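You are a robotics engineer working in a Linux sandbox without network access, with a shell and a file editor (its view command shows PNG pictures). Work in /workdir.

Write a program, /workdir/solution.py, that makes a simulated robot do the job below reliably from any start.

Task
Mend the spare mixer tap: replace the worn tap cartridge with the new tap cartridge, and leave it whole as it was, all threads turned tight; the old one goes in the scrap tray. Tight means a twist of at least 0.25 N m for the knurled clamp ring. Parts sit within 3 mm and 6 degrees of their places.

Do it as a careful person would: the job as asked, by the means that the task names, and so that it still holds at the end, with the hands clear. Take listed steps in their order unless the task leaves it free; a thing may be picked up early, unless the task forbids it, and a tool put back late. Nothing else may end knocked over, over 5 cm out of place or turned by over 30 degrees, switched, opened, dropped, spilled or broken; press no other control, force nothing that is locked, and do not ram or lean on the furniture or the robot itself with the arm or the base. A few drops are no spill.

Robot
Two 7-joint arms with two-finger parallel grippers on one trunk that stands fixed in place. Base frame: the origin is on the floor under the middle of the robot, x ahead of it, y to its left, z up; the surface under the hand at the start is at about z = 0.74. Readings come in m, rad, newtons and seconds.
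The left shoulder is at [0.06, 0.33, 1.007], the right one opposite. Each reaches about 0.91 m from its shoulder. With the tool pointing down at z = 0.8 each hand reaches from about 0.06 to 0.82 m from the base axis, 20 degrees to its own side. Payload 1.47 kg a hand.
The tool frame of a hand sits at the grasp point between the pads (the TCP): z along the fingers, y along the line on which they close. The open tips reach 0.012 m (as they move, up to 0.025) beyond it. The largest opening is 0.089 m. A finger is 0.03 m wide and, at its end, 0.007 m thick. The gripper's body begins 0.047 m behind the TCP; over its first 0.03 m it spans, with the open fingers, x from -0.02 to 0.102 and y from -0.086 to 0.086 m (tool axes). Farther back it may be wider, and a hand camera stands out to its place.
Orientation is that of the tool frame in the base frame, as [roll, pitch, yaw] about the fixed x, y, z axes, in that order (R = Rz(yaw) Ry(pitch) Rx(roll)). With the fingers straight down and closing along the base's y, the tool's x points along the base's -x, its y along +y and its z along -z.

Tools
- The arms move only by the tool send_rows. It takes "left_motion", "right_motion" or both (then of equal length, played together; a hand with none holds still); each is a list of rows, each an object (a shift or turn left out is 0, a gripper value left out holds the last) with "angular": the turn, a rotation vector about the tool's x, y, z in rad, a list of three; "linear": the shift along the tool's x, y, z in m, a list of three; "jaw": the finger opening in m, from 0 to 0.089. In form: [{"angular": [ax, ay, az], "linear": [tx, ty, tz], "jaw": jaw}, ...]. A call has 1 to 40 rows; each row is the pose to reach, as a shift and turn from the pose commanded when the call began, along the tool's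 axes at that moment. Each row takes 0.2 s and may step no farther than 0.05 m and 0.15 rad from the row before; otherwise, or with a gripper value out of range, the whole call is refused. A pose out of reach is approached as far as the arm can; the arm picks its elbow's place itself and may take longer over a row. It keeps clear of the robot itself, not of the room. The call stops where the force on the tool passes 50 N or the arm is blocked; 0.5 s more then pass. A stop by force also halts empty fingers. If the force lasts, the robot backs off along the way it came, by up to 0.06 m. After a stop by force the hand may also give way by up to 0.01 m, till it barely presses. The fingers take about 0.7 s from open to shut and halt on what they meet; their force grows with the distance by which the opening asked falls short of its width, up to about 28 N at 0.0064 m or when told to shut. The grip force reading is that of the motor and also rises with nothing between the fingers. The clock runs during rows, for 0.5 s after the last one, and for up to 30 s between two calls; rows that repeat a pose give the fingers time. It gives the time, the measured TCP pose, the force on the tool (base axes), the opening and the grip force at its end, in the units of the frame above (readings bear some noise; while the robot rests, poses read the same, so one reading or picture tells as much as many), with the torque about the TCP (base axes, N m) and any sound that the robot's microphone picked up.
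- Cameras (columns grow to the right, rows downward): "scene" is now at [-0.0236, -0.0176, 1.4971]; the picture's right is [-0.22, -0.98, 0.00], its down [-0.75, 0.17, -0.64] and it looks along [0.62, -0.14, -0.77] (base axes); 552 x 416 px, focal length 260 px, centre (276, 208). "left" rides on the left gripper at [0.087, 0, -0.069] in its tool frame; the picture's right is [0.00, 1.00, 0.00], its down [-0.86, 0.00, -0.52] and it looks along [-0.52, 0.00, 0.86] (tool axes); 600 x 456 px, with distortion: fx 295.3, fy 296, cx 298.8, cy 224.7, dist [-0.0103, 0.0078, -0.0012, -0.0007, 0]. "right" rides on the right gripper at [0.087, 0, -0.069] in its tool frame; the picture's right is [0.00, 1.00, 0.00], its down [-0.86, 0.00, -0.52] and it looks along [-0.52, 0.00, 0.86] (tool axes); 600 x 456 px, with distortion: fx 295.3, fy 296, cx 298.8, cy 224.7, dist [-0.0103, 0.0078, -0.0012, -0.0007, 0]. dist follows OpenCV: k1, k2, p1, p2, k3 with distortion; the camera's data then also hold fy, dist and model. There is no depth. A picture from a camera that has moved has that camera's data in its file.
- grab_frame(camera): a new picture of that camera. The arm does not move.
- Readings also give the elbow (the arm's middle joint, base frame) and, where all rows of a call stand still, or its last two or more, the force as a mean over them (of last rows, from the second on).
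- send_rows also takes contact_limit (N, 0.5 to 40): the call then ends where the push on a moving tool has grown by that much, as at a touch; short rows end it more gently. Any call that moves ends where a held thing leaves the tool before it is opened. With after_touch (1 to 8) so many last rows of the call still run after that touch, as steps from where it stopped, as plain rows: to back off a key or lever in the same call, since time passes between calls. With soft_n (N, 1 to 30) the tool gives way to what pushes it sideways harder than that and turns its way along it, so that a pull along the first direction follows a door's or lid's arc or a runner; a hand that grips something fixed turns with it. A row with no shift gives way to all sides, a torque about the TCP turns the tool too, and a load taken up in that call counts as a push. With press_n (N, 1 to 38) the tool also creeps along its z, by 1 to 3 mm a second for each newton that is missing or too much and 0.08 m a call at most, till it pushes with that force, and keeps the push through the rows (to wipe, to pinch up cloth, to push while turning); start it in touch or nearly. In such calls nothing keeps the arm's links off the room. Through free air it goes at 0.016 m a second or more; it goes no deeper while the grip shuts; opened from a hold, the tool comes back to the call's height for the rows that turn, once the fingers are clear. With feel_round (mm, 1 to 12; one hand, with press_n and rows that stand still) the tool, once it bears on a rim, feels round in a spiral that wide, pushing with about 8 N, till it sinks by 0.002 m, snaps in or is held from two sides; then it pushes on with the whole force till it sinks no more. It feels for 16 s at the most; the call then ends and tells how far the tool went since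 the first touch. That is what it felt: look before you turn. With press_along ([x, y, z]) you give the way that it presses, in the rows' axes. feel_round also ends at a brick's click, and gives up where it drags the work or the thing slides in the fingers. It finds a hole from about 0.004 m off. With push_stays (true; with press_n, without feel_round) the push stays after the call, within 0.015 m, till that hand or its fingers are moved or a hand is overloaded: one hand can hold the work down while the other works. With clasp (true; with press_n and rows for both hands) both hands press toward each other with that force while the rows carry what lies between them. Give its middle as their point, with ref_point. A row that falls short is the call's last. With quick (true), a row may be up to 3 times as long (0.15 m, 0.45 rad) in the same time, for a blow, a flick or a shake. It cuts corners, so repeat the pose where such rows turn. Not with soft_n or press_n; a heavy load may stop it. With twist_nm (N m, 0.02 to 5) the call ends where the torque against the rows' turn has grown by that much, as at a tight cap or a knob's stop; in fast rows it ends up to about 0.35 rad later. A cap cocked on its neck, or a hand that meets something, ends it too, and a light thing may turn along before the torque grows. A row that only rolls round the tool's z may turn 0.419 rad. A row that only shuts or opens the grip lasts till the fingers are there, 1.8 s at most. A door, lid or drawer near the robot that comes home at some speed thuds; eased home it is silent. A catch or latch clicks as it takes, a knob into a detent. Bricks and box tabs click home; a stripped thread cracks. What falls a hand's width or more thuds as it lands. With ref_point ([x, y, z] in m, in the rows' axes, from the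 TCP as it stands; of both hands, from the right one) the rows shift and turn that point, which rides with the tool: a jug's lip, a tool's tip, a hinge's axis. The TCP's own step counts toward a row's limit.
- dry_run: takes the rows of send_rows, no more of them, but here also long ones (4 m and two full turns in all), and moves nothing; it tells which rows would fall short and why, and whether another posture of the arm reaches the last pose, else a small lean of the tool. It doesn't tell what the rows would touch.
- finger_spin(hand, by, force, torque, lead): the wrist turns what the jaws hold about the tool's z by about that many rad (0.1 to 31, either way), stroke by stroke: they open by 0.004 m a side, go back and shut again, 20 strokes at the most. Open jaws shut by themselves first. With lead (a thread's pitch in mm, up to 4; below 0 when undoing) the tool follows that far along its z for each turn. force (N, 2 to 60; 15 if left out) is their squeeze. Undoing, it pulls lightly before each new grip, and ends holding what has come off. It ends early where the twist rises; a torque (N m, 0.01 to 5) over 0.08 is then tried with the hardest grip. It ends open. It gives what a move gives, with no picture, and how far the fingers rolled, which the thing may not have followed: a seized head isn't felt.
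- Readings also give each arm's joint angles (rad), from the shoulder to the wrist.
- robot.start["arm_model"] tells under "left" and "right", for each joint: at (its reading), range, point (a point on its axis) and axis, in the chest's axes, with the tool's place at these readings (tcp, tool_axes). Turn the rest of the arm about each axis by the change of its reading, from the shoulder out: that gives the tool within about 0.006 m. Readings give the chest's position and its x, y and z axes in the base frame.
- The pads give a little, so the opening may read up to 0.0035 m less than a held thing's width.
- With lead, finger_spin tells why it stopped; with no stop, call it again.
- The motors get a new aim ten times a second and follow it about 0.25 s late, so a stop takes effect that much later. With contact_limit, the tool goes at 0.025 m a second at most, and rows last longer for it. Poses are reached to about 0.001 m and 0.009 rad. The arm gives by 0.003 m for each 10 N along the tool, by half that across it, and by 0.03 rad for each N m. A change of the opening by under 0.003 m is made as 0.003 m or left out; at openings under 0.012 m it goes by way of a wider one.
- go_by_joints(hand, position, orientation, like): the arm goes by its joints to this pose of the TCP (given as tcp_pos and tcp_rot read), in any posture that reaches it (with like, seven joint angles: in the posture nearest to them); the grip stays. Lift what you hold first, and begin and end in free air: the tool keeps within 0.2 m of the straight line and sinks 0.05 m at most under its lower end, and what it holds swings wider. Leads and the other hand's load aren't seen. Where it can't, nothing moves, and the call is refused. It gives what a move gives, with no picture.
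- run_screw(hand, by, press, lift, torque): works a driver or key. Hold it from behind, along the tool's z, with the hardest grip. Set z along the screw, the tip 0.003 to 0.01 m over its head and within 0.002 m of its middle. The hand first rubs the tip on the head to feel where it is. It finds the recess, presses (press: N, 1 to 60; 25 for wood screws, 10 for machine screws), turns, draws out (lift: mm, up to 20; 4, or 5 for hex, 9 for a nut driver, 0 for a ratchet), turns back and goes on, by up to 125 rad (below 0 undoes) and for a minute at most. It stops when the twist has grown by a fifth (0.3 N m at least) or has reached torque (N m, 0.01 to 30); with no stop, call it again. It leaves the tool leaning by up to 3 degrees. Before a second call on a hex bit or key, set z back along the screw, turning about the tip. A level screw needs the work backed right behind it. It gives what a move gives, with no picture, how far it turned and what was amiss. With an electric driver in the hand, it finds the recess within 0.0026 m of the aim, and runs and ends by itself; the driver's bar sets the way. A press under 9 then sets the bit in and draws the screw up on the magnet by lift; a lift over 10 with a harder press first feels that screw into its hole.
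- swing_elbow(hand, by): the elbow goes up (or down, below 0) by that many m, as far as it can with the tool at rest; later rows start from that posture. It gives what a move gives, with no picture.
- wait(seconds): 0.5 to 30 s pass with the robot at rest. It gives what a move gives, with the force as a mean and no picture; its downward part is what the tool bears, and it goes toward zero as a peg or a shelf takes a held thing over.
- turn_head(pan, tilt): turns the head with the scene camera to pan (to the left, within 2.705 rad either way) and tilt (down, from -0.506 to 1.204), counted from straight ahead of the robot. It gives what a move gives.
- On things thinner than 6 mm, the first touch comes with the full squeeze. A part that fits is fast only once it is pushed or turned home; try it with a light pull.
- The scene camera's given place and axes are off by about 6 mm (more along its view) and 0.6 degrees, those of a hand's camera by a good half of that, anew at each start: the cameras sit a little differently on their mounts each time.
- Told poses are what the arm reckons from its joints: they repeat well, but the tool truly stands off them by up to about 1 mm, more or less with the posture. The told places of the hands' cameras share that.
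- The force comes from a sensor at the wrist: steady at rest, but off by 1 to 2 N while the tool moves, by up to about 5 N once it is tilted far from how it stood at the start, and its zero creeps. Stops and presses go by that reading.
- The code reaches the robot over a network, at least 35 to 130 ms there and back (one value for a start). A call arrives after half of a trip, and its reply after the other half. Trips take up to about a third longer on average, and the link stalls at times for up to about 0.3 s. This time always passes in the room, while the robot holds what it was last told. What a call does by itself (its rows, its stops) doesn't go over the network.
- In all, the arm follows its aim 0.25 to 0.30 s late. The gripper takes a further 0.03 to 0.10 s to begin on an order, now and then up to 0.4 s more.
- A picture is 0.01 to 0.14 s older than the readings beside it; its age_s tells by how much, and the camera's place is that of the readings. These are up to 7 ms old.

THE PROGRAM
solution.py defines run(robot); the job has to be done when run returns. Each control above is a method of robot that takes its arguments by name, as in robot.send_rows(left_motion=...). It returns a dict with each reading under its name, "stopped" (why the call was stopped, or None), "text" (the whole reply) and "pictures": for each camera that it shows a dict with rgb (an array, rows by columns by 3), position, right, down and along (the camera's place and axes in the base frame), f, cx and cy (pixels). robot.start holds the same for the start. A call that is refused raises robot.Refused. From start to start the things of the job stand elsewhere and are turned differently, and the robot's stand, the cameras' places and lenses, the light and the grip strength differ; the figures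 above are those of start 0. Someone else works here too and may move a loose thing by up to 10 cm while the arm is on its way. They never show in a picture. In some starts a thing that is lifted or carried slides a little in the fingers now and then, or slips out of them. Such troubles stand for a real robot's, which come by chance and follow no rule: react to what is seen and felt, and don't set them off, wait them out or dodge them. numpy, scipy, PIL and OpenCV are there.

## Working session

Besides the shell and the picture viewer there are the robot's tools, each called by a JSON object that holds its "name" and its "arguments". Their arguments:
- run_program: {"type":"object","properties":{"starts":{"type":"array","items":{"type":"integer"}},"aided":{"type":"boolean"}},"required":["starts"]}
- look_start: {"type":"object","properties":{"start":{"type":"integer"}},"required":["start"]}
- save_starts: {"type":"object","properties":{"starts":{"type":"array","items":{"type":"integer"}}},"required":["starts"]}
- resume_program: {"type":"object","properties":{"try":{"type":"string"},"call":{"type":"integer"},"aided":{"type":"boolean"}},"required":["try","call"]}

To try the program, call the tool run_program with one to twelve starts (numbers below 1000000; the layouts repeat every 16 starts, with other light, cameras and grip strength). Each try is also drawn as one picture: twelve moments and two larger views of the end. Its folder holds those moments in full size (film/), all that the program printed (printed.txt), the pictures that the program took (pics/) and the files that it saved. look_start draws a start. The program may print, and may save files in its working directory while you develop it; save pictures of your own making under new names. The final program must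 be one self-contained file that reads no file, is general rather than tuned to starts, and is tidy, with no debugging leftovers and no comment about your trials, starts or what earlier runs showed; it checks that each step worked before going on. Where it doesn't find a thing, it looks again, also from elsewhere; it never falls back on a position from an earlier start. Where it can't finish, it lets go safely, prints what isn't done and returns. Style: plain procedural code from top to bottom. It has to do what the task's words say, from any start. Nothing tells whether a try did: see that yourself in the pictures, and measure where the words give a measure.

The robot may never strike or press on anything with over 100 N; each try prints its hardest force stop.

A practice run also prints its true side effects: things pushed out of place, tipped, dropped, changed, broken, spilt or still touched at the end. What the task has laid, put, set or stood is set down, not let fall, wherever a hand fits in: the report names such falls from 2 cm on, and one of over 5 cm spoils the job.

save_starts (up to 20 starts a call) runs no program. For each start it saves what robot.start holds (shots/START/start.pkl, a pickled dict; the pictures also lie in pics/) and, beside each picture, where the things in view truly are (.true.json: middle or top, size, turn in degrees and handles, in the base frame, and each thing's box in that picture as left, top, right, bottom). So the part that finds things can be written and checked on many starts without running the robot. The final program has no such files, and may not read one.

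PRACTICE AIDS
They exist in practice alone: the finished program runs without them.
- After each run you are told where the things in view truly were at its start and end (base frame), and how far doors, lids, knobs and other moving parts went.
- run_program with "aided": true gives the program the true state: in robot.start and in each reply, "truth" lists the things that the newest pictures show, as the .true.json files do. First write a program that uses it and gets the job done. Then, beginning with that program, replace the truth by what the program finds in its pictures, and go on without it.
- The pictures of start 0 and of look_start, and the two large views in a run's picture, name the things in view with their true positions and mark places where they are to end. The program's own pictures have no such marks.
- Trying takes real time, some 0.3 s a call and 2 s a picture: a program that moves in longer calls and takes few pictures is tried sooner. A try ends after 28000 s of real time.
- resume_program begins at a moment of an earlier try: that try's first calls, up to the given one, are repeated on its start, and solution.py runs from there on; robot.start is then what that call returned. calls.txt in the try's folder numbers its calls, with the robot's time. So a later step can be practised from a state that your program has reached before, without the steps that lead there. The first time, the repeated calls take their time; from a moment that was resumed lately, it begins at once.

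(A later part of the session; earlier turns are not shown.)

{"name": "run_program", "arguments": {"starts": [0,4,8,10], "aided": true}}

```text
start 0: the program ran to its end; ended at 1490 s after 629 calls; force stops 0; side effects: none; picture: runs/019_start0/film.png
truly, at the start (base frame, m): new tap cartridge middle [0.48, 0.002, 0.777], turned 27.0 degrees; tap handle middle [0.65, -0.06, 0.887], turned -90.0 degrees; tap cover middle [0.65, -0.03, 0.854], turned -90.0 degrees; tap scrap top [0.545, -0.205, 0.744], turned -90.0 degrees; scrap tray middle [0.545, -0.205, 0.751], turned -90.0 degrees; valve knob middle [0.53, 0.215, 0.751], turned -90.0 degrees; swivel spout middle [0.522, 0.36, 0.815], turned -90.0 degrees
truly, at the end (base frame, m): new tap cartridge middle [0.487, 0.001, 0.777], turned 24.0 degrees; slip washer middle [0.409, 0.016, 0.742], turned -83.0 degrees; heat stop ring middle [0.515, 0.121, 0.743], turned -90.0 degrees; tap handle middle [0.477, -0.099, 0.753], turned -133.0 degrees; knurled clamp ring middle [0.44, 0.091, 0.752], turned -159.0 degrees; tap cover middle [0.543, 0.049, 0.759], turned 91.0 degrees; worn tap cartridge middle [0.544, -0.202, 0.781], turned -66.0 degrees; tap scrap top [0.545, -0.205, 0.744], turned -90.0 degrees; valve knob middle [0.53, 0.215, 0.751], turned -90.0 degrees; scrap tray middle [0.545, -0.205, 0.751], turned -90.0 degrees; sediment cartridge middle [0.615, 0.215, 0.78], turned -90.0 degrees; carbon cartridge middle [0.57, 0.285, 0.78], turned -90.0 degrees; mineral cartridge middle [0.66, 0.285, 0.78], turned -90.0 degrees; swivel spout middle [0.522, 0.36, 0.815], turned -90.0 degrees; tap leaflet middle [0.871, -0.017, 0.873], turned -77.0 degrees; housing seal middle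 [0.545, 0.425, 0.758], turned -90.0 degrees
94 take off handle: it slipped out of the fingers
238 take off cover: it slipped out of the fingers
312 fetch cover: it slipped out of the fingers
533 fetch cover: it slipped out of the fingers
764 take off clamp ring: it slipped out of the fingers
968 take off washer: it slipped out of the fingers
1010 fetch washer: it is no longer where it was
1108 take off worn cartridge: it slipped out of the fingers
1170 throw out: something was in the way
1424 fetch new cartridge: it slipped out of the fingers

start 4: the program ran to its end; ended at 1918 s after 747 calls; force stops 0; side effects: tap worn was dropped, not set down; picture: runs/019_start4/film.png
truly, at the start (base frame, m): new tap cartridge middle [0.372, 0.021, 0.777], turned -44.0 degrees; tap handle middle [0.6, -0.11, 0.887], turned -90.0 degrees; tap cover middle [0.6, -0.08, 0.854], turned -90.0 degrees; tap scrap top [0.496, -0.042, 0.744], turned -54.0 degrees; swivel spout middle [0.472, 0.31, 0.815], turned -90.0 degrees; carbon cartridge middle [0.52, 0.235, 0.78], turned -90.0 degrees; valve knob middle [0.48, 0.165, 0.751], turned -90.0 degrees; sediment cartridge middle [0.565, 0.165, 0.78], turned -90.0 degrees; scrap tray middle [0.496, -0.042, 0.751], turned -54.0 degrees; mineral cartridge middle [0.61, 0.235, 0.78], turned -90.0 degrees; housing seal middle [0.495, 0.375, 0.758], turned -90.0 degrees
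truly, at the end (base frame, m): new tap cartridge middle [0.544, 0.099, 0.777], turned 40.0 degrees; slip washer middle [0.435, -0.189, 0.742], turned -29.0 degrees; heat stop ring middle [0.485, 0.07, 0.743], turned -90.0 degrees; tap handle middle [0.491, -0.221, 0.753], turned -149.0 degrees; knurled clamp ring middle [0.364, -0.079, 0.752], turned -134.0 degrees; tap cover middle [0.396, -0.137, 0.759], turned -171.0 degrees; worn tap cartridge middle [0.519, -0.107, 0.755], turned 153.0 degrees; tap scrap top [0.477, -0.011, 0.744], turned -70.0 degrees; sediment cartridge middle [0.565, 0.165, 0.78], turned -90.0 degrees; carbon cartridge middle [0.52, 0.235, 0.78], turned -90.0 degrees; valve knob middle [0.48, 0.165, 0.751], turned -90.0 degrees; mineral cartridge middle [0.61, 0.235, 0.78], turned -90.0 degrees; scrap tray middle [0.477, -0.011, 0.751], turned -70.0 degrees; swivel spout middle [0.472, 0.31, 0.815], turned -90.0 degrees; housing seal middle [0.495, 0.375, 0.758], turned -90.0 degrees; tap leaflet middle [0.795, -0.135, 0.873], turned -83.0 degrees
96 take off handle: it slipped out of the fingers
405 take off cover: it slipped out of the fingers
759 fetch cover: it is no longer where it was
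1094 take off clamp ring: it slipped out of the fingers
1206 take off washer: it slipped out of the fingers
1256 fetch washer: something was in the way
1277 fetch washer: something was in the way
1298 fetch washer: something was in the way
1318 fetch washer: something was in the way
1348 fetch washer: it slipped out of the fingers
1391 fetch washer: something was in the way
1417 take off worn cartridge: it slipped out of the fingers
1512 throw out: something was in the way
1553 throw out: something was in the way
1587 throw out: something was in the way
1620 throw out: something was in the way
1662 throw out: something was in the way
1698 throw out: something was in the way
1747 fetch new cartridge: it slipped out of the fingers

start 8: the program ran to its end; ended at 1392 s after 587 calls; force stops 0; side effects: tap worn was dropped, not set down; picture: runs/019_start8/film.png
truly, at the start (base frame, m): new tap cartridge middle [0.402, 0.035, 0.777], turned -103.0 degrees; tap handle middle [0.6, -0.11, 0.887], turned -90.0 degrees; tap cover middle [0.6, -0.08, 0.854], turned -90.0 degrees; tap scrap top [0.467, -0.068, 0.744], turned -53.0 degrees; swivel spout middle [0.472, 0.31, 0.815], turned -90.0 degrees; valve knob middle [0.48, 0.165, 0.751], turned -90.0 degrees; carbon cartridge middle [0.52, 0.235, 0.78], turned -90.0 degrees; sediment cartridge middle [0.565, 0.165, 0.78], turned -90.0 degrees; scrap tray middle [0.467, -0.068, 0.751], turned -53.0 degrees; mineral cartridge middle [0.61, 0.235, 0.78], turned -90.0 degrees; housing seal middle [0.495, 0.375, 0.758], turned -90.0 degrees
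truly, at the end (base frame, m): 
101 take off handle: it slipped out of the fingers
371 take off cover: it slipped out of the fingers
656 take off clamp ring: it slipped out of the fingers
880 take off washer: it slipped out of the fingers
976 take off worn cartridge: it slipped out of the fingers
1044 throw out: something was in the way
1072 throw out: something was in the way
1104 throw out: something was in the way
1136 throw out: something was in the way
1165 throw out: something was in the way
1191 throw out: something was in the way
1235 fetch new cartridge: it slipped out of the fingers

start 10: the program ran to its end; ended at 1681 s after 696 calls; force stops 0; side effects: none; picture: runs/019_start10/film.png
truly, at the start (base frame, m): new tap cartridge middle [0.595, 0.105, 0.777], turned 148.0 degrees; tap handle middle [0.6, -0.11, 0.887], turned -90.0 degrees; tap cover middle [0.6, -0.08, 0.854], turned -90.0 degrees; tap scrap top [0.495, -0.255, 0.744], turned -90.0 degrees; scrap tray middle [0.495, -0.255, 0.751], turned -90.0 degrees; swivel spout middle [0.472, 0.31, 0.815], turned -90.0 degrees; carbon cartridge middle [0.52, 0.235, 0.78], turned -90.0 degrees; valve knob middle [0.48, 0.165, 0.751], turned -90.0 degrees; sediment cartridge middle [0.565, 0.165, 0.78], turned -90.0 degrees; mineral cartridge middle [0.61, 0.235, 0.78], turned -90.0 degrees
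truly, at the end (base frame, m): new tap cartridge middle [0.543, 0.099, 0.777], turned -88.0 degrees; slip washer middle [0.395, -0.019, 0.742], turned -90.0 degrees; tap handle middle [0.475, -0.108, 0.753], turned 108.0 degrees; tap cover middle [0.5, 0.026, 0.759], turned -95.0 degrees; sediment cartridge middle [0.565, 0.165, 0.78], turned -90.0 degrees; carbon cartridge middle [0.52, 0.235, 0.78], turned -90.0 degrees; valve knob middle [0.48, 0.165, 0.751], turned -90.0 degrees; mineral cartridge middle [0.61, 0.235, 0.78], turned -90.0 degrees; swivel spout middle [0.472, 0.31, 0.815], turned -90.0 degrees; housing seal middle [0.495, 0.375, 0.758], turned -90.0 degrees; tap leaflet middle [0.827, -0.158, 0.873], turned -94.0 degrees; housing seal middle [0.495, 0.46, 0.758], turned -90.0 degrees; filter base middle [0.615, 0.46, 0.765], turned -90.0 degrees; seal board middle [0.495, 0.46, 0.752], turned -90.0 degrees; housing seal middle [0.495, 0.545, 0.758], turned -90.0 degrees
101 take off handle: it slipped out of the fingers
200 fetch handle: the jaws closed to 16 mm
256 fetch handle: the jaws closed to 16 mm
301 fetch handle: the jaws closed to 16 mm
627 take off cover: it slipped out of the fingers
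975 take off clamp ring: it slipped out of the fingers
1176 take off washer: it slipped out of the fingers
1265 take off worn cartridge: it slipped out of the fingers
1289 take off worn cartridge: it slipped out of the fingers
1526 fetch new cartridge: it slipped out of the fingers
```

```bash
cd /workdir; for d in runs/019_*; do echo == $d; grep "RESULT\|hand_over\|tip_over\|Error" $d/log.txt | cut -c1-110; done
```

```text
== runs/019_start0
190 #83 RESULT handle ok [497.5 -77.1 740.0 -133 0]
531 #214 hand_over -> None  
602 #244 RESULT cover ok [545.0 45.0 740.0 91 0]
641 #263 RESULT stop ring ok [515.0 121.0 740.0 -90 0]
860 #343 hand_over -> None  
940 #378 RESULT clamp ring ok [440.0 91.0 740.0 -159 0]
1084 #443 RESULT washer ok [409.0 16.0 740.0 -83 0]
1304 #538  hand_over -> None  
1381 #574 RESULT worn cartridge ok [545.5 -201.3 744.0 -156 0]
1490 #629 RESULT new cartridge ok [486.3 2.5 740.0 -66 0]
== runs/019_start10
491 #170 hand_over -> None  
579 #206 RESULT handle ok [500.5 -128.0 740.0 91 0]
720 #270 hand_over -> None  
808 #307 RESULT cover ok [500.0 26.0 740.0 -95 0]
846 #326 RESULT stop ring ok [440.0 -79.0 740.0 -90 0]
1067 #406 hand_over -> None  
1148 #442 RESULT clamp ring ok [425.0 -155.0 740.0 21 0]
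1250 #493 RESULT washer ok [395.0 -19.0 740.0 -90 0]
1401 #568  hand_over -> None  
1481 #604 RESULT worn cartridge ok [499.2 -249.0 744.0 -141 0]
1602 #657 hand_over -> None  
1681 #696 RESULT new cartridge ok [544.6 99.1 740.0 -178 0]
== runs/019_start4
265 #91 hand_over -> None  
356 #127 RESULT handle ok [500.0 -230.0 740.0 88 0]
824 #298 hand_over -> None  
921 #337 RESULT cover ok [425.0 -140.0 740.0 -167 0]
961 #356 RESULT stop ring ok [485.0 70.0 740.0 -90 0]
1177 #434 RESULT clamp ring ok [364.0 -79.0 740.0 -134 0]
1391 #529 RESULT washer FAILED fetch washer
1698 #652 RESULT worn cartridge FAILED throw out
1827 #707 hand_over -> None  
1917 #747 RESULT new cartridge ok [543.0 100.2 740.0 -50 0]
== runs/019_start8
232 #88 hand_over -> None  
322 #124 RESULT handle ok [500.5 -249.0 740.0 91 0]
480 #196 RESULT cover ok [485.0 85.0 740.0 -89 0]
524 #216 RESULT stop ring ok [440.0 -184.0 740.0 -90 0]
769 #298 hand_over -> None  
852 #334 RESULT clamp ring ok [380.0 -140.0 740.0 46 0]
953 #385 RESULT washer ok None
1191 #494 RESULT worn cartridge FAILED throw out
1310 #548 hand_over -> None  
1392 #587 RESULT new cartridge ok [424.2 25.1 740.0 -138 0]
```

```bash
cd /workdir/dev; ls; wc -l p1_vision.py p2_motion.py p3_job.py; cat p1_vision.py
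```

```text
aided1.py
build.sh
crop.py
ds.py
ds2.py
ds3.py
e1.py
e2.py
e3.py
e4.py
e5.py
ed.py
harness.py
hook_data.py
hook_drop.py
lib0.py
mont.py
mounts.pkl
p1.bak
p1_vision.py
p2.bak
p2_motion.py
p3.bak
p3_job.py
show.sh
slides.py
sol.py
solold.py
t1.py
t10.py
t11.py
t12.py
t13.py
t14.py
t15.py
t16.py
t17.py
t18.py
t2.py
t3.py
t4.py
t5.py
t6.py
t7.out
t7.py
t8.py
t9.py
vis0.py
vis1.py
  364 p1_vision.py
  419 p2_motion.py
  348 p3_job.py
 1131 total
"""Replace the cartridge of the spare mixer tap.

The hand cameras find each thing by fitting the outline of a simple solid model to the picture.
One hand takes the parts off and parks them on the table, swaps the cartridge and puts the parts
back in reverse order. Every step is checked by sight or touch and repeated where it failed.

Lengths are in metres and angles in radians, except where a table says millimetres.
The pose of a thing is [x, y, z, yaw, roll] of the middle of its foot; roll is 0 when it stands.
"""
from contextlib import suppress
from itertools import product
from types import SimpleNamespace

import cv2
import numpy as np
from scipy.optimize import least_squares
from scipy.spatial import cKDTree
from scipy.spatial.transform import Rotation

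TABLE = 0.74
QUARTER = np.pi / 2


# ---------------------------------------------------------------- models

def drum(radius, low, high, bore=0, taper=0, x=0, y=0):
    """An upright cylinder or tube, given in millimetres."""
    return "drum", np.array([x, y, radius, bore, low, high, taper]) / 1000


def box(x0, x1, y0, y1, z0, z1):
    """A block, given in millimetres."""
    return "box", np.array([x0, y0, z0, x1, y1, z1]) / 1000


def raised(shape, height):
    """The same solids, higher up."""
    return [(kind, a + height * np.array([0, 0, 1, 0, 0, 1] if kind == "box" else [0, 0, 0, 0, 1, 1, 0]))
            for kind, a in shape]


CARTRIDGE = [drum(12.6, 0, 36), drum(8.1, 36, 56.5), box(-4.7, 4.7, -4.7, 4.7, 56.5, 73.5),
             box(12, 16.3, -2.5, 2.5, 14, 25)]
PLATE = [box(-60.2, 60.2, -40.5, 40.5, 0, 22.7), box(-85, -60, -40.5, 40.5, 0, 1.5),
         box(60, 85, -40.5, 40.5, 0, 1.5)]
RIVETS = [drum(4.5, 1.5, 3.8, x=x, y=y) for x in (-73.6, 73.6) for y in (-26.3, 26.3)]
SHAPES = {
    "handle": [drum(20, 0, 24.5, taper=1.8), box(18, 78, -7.2, 7.2, 16, 24), box(-5, 5, -5, 5, 0, 1)],
    "cover": [drum(24.2, 0, 36, bore=21.5), drum(24.2, 36, 38.5, bore=9.8)],
    "stop ring": [drum(14, 0, 4.5, bore=9)],
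    "clamp ring": [drum(20.7, 0, 21.3, bore=17), drum(20.7, 21.3, 23.5, bore=9)],
    "washer": [drum(14.6, 0, 4.3, bore=9)],
    "worn cartridge": CARTRIDGE,
    "new cartridge": CARTRIDGE,
    "tray": [box(-45, 45, -45, 45, 0, 22)],
    "tap": PLATE + RIVETS + [drum(28.3, 22.7, 28), drum(23.1, 28, 95)],
}
BULKS = {
    **SHAPES,
    "tap": PLATE + [drum(25, 0, 134), drum(8, 134, 160), box(20, 70, -9, 9, 48, 83), box(70, 128, -9, 9, 65, 97),
                    drum(9, 58, 85, x=138)],
    "tray": [box(-45, 45, -45, 45, 0, 4), box(-45, -41, -45, 45, 0, 22), box(41, 45, -45, 45, 0, 22),
             box(-45, 45, -45, -41, 0, 22), box(-45, 45, 41, 45, 0, 22)],
}

# width: what the jaws meet. hold: how far above the foot the finger tips grip. seat and top: the heights
# of foot and top on the tap. span: the opening with which the finger tips land on that top.
PARTS = {
    "handle": SimpleNamespace(width=0.040, hold=0.005, seat=0.874, top=0.901, span=0.020),
    "cover": SimpleNamespace(width=0.048, hold=0.013, seat=0.835, top=0.874, span=0.030),
    "stop ring": SimpleNamespace(width=0.027, hold=0.001, seat=0.863, top=0.869, span=0.021),
    "clamp ring": SimpleNamespace(width=0.041, hold=0.004, seat=0.839, top=0.863, span=0.031),
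    "washer": SimpleNamespace(width=0.0285, hold=0.001, seat=0.855, top=0.860, span=0.021),
    "worn cartridge": SimpleNamespace(width=0.009, hold=0.060, seat=0.819, top=0.893, span=0.0),
    "new cartridge": SimpleNamespace(width=0.009, hold=0.060, seat=0.819, top=0.893, span=0.0),
}

# The rolls, in degrees, at which a thing may come to rest. The flat rings are alike on both sides.
FLAT = ("stop ring", "washer")
ROLLS = {"handle": (0, 90, 180, 270), "cover": (0, 90, 180), "stop ring": (0, 55), "clamp ring": (0, 90, 180),
         "washer": (0, 55), "worn cartridge": (0, 90), "new cartridge": (0, 90), "tray": (0,)}

# Ranges of log(red / green), log(blue / green) and log(brightness), counted from the table's.
COLOURS = {
    "table": [(-0.10, 0.07), (-0.12, 0.08), (-1.3, 1.0)],
    "silver": [(0.08, 0.30), (0.04, 0.26), (-0.6, 2.0)],
    "black": [(0.06, 0.28), (0.04, 0.26), (-3.0, -0.15)],
    "red": [(0.42, 2.0), (-0.12, 0.26), (-3.0, 2.0)],
    "yellow": [(0.08, 0.60), (-3.0, -0.2), (-3.0, 2.0)],
    "glare": [(0.05, 0.30), (-0.3, 0.2), (0.4, 2.0)],
    "brown": [(0.21, 0.55), (-0.45, 0.03), (-3.0, 0.2)],
    "blue": [(-1.0, -0.06), (0.38, 2.0), (-3.0, 2.0)],
    "slate": [(-0.14, 0.10), (0.20, 0.44), (-1.5, 0.3)],
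}
PAINT = {"handle": ["black"], "cover": ["silver"], "stop ring": ["red"], "clamp ring": ["yellow", "glare"],
         "washer": ["silver"], "worn cartridge": ["brown"], "new cartridge": ["blue"], "tray": ["yellow"],
         "tap": ["slate"]}


def axes_of(pose):
    return Rotation.from_euler("ZX", pose[3:5]).as_matrix()


def placed(points, pose):
    return points @ axes_of(pose).T + pose[:3]


def inside(shape, points, margin=-0.0003):
    """Which of the points, given in the thing's own frame, lie within it."""
    hit = np.zeros(points.shape[:-1], bool)
    for kind, a in shape:
        if kind == "box":
            hit |= ((points > a[:3] - margin) & (points < a[3:] + margin)).all(-1)
        else:
            r, z = np.hypot(points[..., 0] - a[0], points[..., 1] - a[1]), points[..., 2]
            wall = (r < a[2] - a[6] * (z - a[4]) / (a[5] - a[4]) + margin) & ((r > a[3] - margin) | (a[3] == 0))
            hit |= wall & (z > a[4] - margin) & (z < a[5] + margin)
    return hit


def edges_of(shape, eye, step):
    """Points along the edges and the flanks that could show from the eye, and their tangents."""
    points, tangents, circles = [], [], []

    def line(a, b):
        n = int(np.linalg.norm(b - a) / step) + 1
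        points.append(a + (np.arange(n)[:, None] + 0.5) / n * (b - a))
        tangents.append(np.tile((b - a) / np.linalg.norm(b - a), (n, 1)))

    for kind, a in shape:
        if kind == "box":
            for k, i, j in ((0, 1, 2), (1, 2, 0), (2, 0, 1)):
                for di, dj in ((0, 0), (0, 3), (3, 0), (3, 3)):
                    ends = np.array([a[:3], a[3:]])
                    ends[:, i], ends[:, j] = a[i + di], a[j + dj]
                    line(*ends)
            continue
        circles += [(*a[:2], r, z) for r, z in ((a[2], a[4]), (a[2] - a[6], a[5]), (a[3], a[4]), (a[3], a[5]))]
        to_eye = eye[:2] - a[:2]
        for side in (-1, 1):
            t = np.arctan2(to_eye[1], to_eye[0]) + side * np.arccos(a[2] / max(a[2], np.linalg.norm(to_eye)))
            out = np.array([np.cos(t), np.sin(t)])
            line(np.r_[a[:2] + a[2] * out, a[4]], np.r_[a[:2] + (a[2] - a[6]) * out, a[5]])
    for x, y, r, z in circles:
        is_flush_joint = circles.count((x, y, r, z)) > 1
        t = np.linspace(0, 2 * np.pi, 0 if is_flush_joint else int(2 * np.pi * r / step), endpoint=False)
        points.append(np.c_[x + r * np.cos(t), y + r * np.sin(t), 0 * t + z])
        tangents.append(np.c_[-np.sin(t), np.cos(t), 0 * t])
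    return np.vstack(points), np.vstack(tangents)


def in_sight(shape, points, eye):
    """Which of the points the thing itself does not hide from the eye."""
    rays = (eye - points) / np.linalg.norm(eye - points, axis=1, keepdims=True)
    steps = np.r_[0.0008:0.01:0.001, 0.01:0.07:0.002, 0.07:0.16:0.006]
    return ~inside(shape, points[:, None] + steps[:, None] * rays[:, None]).any(1)


def filling(shape, step=0.003):
    """A grid of points that fills the thing."""
    rim = edges_of(shape, np.ones(3), step)[0]
    grid = np.mgrid[tuple(slice(a + 0.001, b, step) for a, b in zip(rim.min(0), rim.max(0)))].reshape(3, -1).T
    return grid[inside(shape, grid)]


def extent(name, roll=0.0):
    """The least and the greatest x, y and z of a thing that is rolled about its foot; a key does not count."""
    points = placed(edges_of(SHAPES[name][:3], np.ones(3), 0.001)[0], np.r_[0, 0, 0, 0, roll])
    return points.min(0), points.max(0)


def tip_reach(opening):
    """How far the finger tips reach beyond the TCP; they swing on an arc."""
    return np.sqrt(0.055 ** 2 - (opening / 2 - 0.0089) ** 2) - 0.030


def finger_blocks(opening):
    y, z = opening * 500, tip_reach(opening) * 1000
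    steps = ((8, 16, 0), (12, 41, 16), (23, 50, 41), (42, 65, 50))
    return [box(-16, 16, *sorted((side * y, side * (y + thick))), z - far, z - near)
            for side in (-1, 1) for thick, far, near in steps]


# ---------------------------------------------------------------- pictures

def set_mount(view, mount):
    """Correct the camera's told place by a shift and a turn in its own axes."""
    position, axes = view.told
    view.eye = position + axes.T @ mount[:3]
    view.axes = Rotation.from_rotvec(mount[3:]).as_matrix().T @ axes


def project(view, points):
    q = (points - view.eye) @ (view.lens @ view.axes).T
    return q[..., :2] / np.maximum(q[..., 2:], 1e-3)


def unproject(view, pixels, z):
    rays = np.c_[pixels, np.ones(len(pixels))] @ np.linalg.inv(view.lens @ view.axes).T
    return view.eye + rays * (z - view.eye[2]) / np.minimum(rays[:, 2:], -1e-3)


def sample(image, pixels):
    """The image's values at an array of rows of pixels; zero outside the picture."""
    return cv2.remap(image, pixels.astype(np.float32), None, cv2.INTER_LINEAR)


def make_view(picture, mount, tcp, tool_axes, opening):
    """A hand camera's picture, prepared for fitting: its colours, its edges, what the fingers hide."""
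    lens = np.array([[picture["f"], 0, picture["cx"]], [0, picture["fy"], picture["cy"]], [0, 0, 1.0]])
    told = np.array(picture["position"]), np.array([picture[k] for k in ("right", "down", "along")])
    view = SimpleNamespace(lens=lens, told=told)
    set_mount(view, mount)
    rgb = cv2.undistort(picture["rgb"], lens, np.array(picture["dist"], float))
    log = np.log(cv2.GaussianBlur(rgb.astype(np.float32), (0, 0), 0.9) + 12)

    view.clear = np.zeros(log.shape[:2], np.float32)
    view.clear[6:-6, 6:-6] = 1
    for block in finger_blocks(opening):
        corners = project(view, edges_of([block], np.ones(3), 0.002)[0] @ tool_axes.T + tcp)
        cv2.fillConvexPoly(view.clear, cv2.convexHull(corners.astype(np.int32)), 0)
    view.clear = cv2.erode(view.clear, np.ones((5, 5)))

    tint = np.dstack([log[..., 0] - log[..., 1], log[..., 2] - log[..., 1], log.mean(2)])
    green = (tint[..., 0] + tint[..., 1] < -0.17) & (np.abs(tint[..., 0] - tint[..., 1]) < 0.25)
    if green.any():
        tint = tint - np.median(tint[green], axis=0)
    view.colour = {name: view.clear * ((tint > np.array(span)[:, 0]) & (tint < np.array(span)[:, 1])).all(2)
                   for name, span in COLOURS.items()}

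    mix = log - 0.6 * log.mean(2, keepdims=True)
    gx, gy = (cv2.Sobel(mix, -1, *order) * view.clear[..., None] / 8 for order in ((1, 0), (0, 1)))
    view.slope = gx, gy
    grain = np.dstack([(gx * gx - gy * gy).sum(2), 2 * (gx * gy).sum(2)])
    view.grain = cv2.GaussianBlur(grain / ((gx * gx + gy * gy).sum(2, keepdims=True) + 0.025 ** 2), (0, 0), 1.0)
    return view


def paint_mask(view, name):
    return np.max([view.colour[colour] for colour in PAINT[name]], axis=0)


def outline(view, shape, pose):
    """The visible edge points of a thing: in its own frame, in the picture, and their normals there."""
    axes = axes_of(pose)
    eye = axes.T @ (view.eye - pose[:3])
    points, tangents = edges_of(shape, eye, np.clip(np.linalg.norm(eye) / 90, 0.0015, 0.005))
    pixels = project(view, points @ axes.T + pose[:3])
    seen = np.flatnonzero(in_sight(shape, points, eye))
    seen = seen[np.unique((pixels[seen] / 3).round() @ [1, 1e4], return_index=True)[1]]
    points, tangents, pixels = points[seen], tangents[seen], pixels[seen]
    along = project(view, (points + 0.001 * tangents) @ axes.T + pose[:3]) - pixels
    along /= np.linalg.norm(along, axis=1, keepdims=True) + 1e-9
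    return points, pixels, along[:, ::-1] * [-1, 1]


def nearest_edges(view, shape, pose, reach):
    """For each visible model point, the picture's edge within about reach pixels and how clear it is."""
    points, pixels, normals = outline(view, shape, pose)
    offsets = np.arange(-2 * reach - 1, 2 * reach + 1.01, 0.25)
    spots = pixels[:, None] + offsets[:, None] * normals[:, None]
    gx, gy = (sample(slope, spots) for slope in view.slope)
    nx, ny = normals[:, None, :1], normals[:, None, 1:]
    across = cv2.GaussianBlur(np.linalg.norm(gx * nx + gy * ny, axis=2), (7, 1), 1.5)
    net = np.maximum(across - np.linalg.norm(gx * ny - gy * nx, axis=2), 0)
    peak = (across >= np.roll(across, 1, 1)) & (across > np.roll(across, -1, 1))
    strength = peak * net / (net + 0.02)
    merit = strength * np.exp(-0.5 * (offsets / reach) ** 2)
    best = np.arange(len(points)), merit.argmax(1)
    return SimpleNamespace(points=points, normals=normals, edges=spots[best], weight=strength[best],
                           merit=merit[best], clear=sample(view.clear, pixels[None])[0])


def edge_score(views, shape, pose):
    """From 0 to 1: how well the pictures' edges bear out the pose."""
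    found = [nearest_edges(view, shape, pose, 1) for view in views]
    clear = np.concatenate([f.clear for f in found])
    return np.concatenate([f.merit for f in found]).sum() / max(clear.sum(), 0.7 * len(clear))


def refine(views, shape, pose, free, reaches=(3, 2, 1.5, 1), mount=None):
    """Fit the free entries of the pose to the edges; a given mount is fitted too, in place."""
    pose, n = np.array(pose, float), len(free)
    first_mount, spread = np.copy(mount), np.repeat([0.0015, 0.003], 3)

    def misfit(values):
        trial = pose.copy()
        trial[free] = values[:n]
        axes = axes_of(trial)
        errors = [(values[:n] - pose[free]) * 10]
        if mount is not None:
            errors.append((values[n:] - first_mount) / spread)
        for view, f in zip(views, found):
            if mount is not None:
                set_mount(view, values[n:])
            errors.append(((project(view, f.points @ axes.T + trial[:3]) - f.edges) * f.normals).sum(1) * f.weight)
        return np.concatenate(errors)

    for reach in reaches:
        found = [nearest_edges(view, shape, pose, reach) for view in views]
        start = np.r_[pose[free], [] if mount is None else mount]
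        values = least_squares(misfit, start, loss="cauchy", f_scale=0.3 * reach, x_scale="jac").x
        misfit(values)
        pose[free] = values[:n]
        if mount is not None:
            mount[:] = values[n:]
    return pose


def painted_points(name, roll):
    """Points of a thing that show its colour from any side; an upright chrome wall only mirrors the table."""
    cover = [drum(19, 3 if np.sin(roll) > 0.7 else 31, 36, bore=13)]
    points = filling(cover if name == "cover" else SHAPES[name][:1])
    return points[::len(points) // 60 + 1]


def likeness(view, name, pose, ground=None):
    """From 0 to 1: how well edges, colour and the colour of the ground around bear out the pose."""
    shape, axes = SHAPES[name], axes_of(pose)
    fill = sample(paint_mask(view, name), project(view, placed(painted_points(name, pose[4]), pose))[None]).mean()
    score = edge_score([view], shape, pose) * min(0.2 + 1.3 * fill, 1)
    if ground:
        step = 0.003 if name in ("tap", "tray") else 0.0015
        pixels = project(view, filling(shape, step) @ axes.T + pose[:3]).round().astype(int)
        blank = np.ones(view.clear.shape, np.uint8)
        blank[np.clip(pixels[:, 1], 0, len(blank) - 1), np.clip(pixels[:, 0], 0, blank.shape[1] - 1)] = 0
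        gap = cv2.distanceTransform(blank, cv2.DIST_L2, 3) * np.linalg.norm(pose[:3] - view.eye) / view.lens[0, 0]
        band = (gap > 0.0035) & (gap < 0.009) & (view.clear > 0)
        open_ground = np.maximum(view.colour[ground], view.colour["table"])[band].sum() / max(band.sum(), 1)
        score *= min(1.25 * open_ground, 1)
    return score


def search(view, name, rests, centre, radius, free, ground="table"):
    """The likeliest poses of a thing within the radius, best first. rests: its possible (z, yaw, roll)."""
    shape, mask, body = SHAPES[name], paint_mask(view, name), painted_points(name, rests[0][2])
    middle, span, tile = body.mean(0), np.ptp(body, axis=0).max(), 40
    shifts = np.mgrid[-tile // 2:tile // 2:2, -tile // 2:tile // 2:2].reshape(2, -1).T
    found = []
    for pixel in np.mgrid[tile // 2:mask.shape[1]:tile, tile // 2:mask.shape[0]:tile].reshape(2, -1).T:
        spot = unproject(view, pixel[None], rests[0][0])[0]
        scale = np.linalg.norm(spot - view.eye) / view.lens[0, 0]
        size = int(span / scale / 2) + tile // 2
        around = mask[max(pixel[1] - size, 0):pixel[1] + size, max(pixel[0] - size, 0):pixel[0] + size]
        if np.linalg.norm(spot[:2] - centre) > radius + 0.06 + tile * scale or around.sum() * scale ** 2 < 1e-4:
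            continue
        for z, yaw, roll in rests:
            axes = axes_of([0, 0, 0, yaw, roll])
            places = unproject(view, pixel + shifts, z + (axes @ middle)[2]) - axes @ middle
            pose = np.r_[places[len(shifts) // 2 + tile // 4], yaw, roll]
            fill = sample(mask, project(view, body @ axes.T + pose[:3]) + shifts[:, None]).mean(1)
            hopeful = np.flatnonzero((fill > 0.2) & (np.linalg.norm(places[:, :2] - centre, axis=1) < radius))
            if len(hopeful):
                _, pixels, n = outline(view, shape, pose)
                facing = np.c_[n[:, 0] ** 2 - n[:, 1] ** 2, 2 * n[:, 0] * n[:, 1]]
                score = (sample(view.grain, pixels + shifts[hopeful, None]) * facing).sum(2).mean(1)
                score *= np.minimum(0.4 + fill[hopeful], 1)
                found.append((score.max(), np.r_[places[hopeful[score.argmax()]], yaw, roll]))
    kept = []
    for _, pose in sorted(found, key=lambda item: -item[0]):
        if len(kept) < 12 and sum(np.linalg.norm(pose[:2] - other[:2]) < 0.05 for other in kept) < 4:
            kept.append(pose)
    kept = [refine([view], shape, pose, free) for pose in kept]
    return sorted(((likeness(view, name, pose, ground), pose) for pose in kept), key=lambda item: -item[0])
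```

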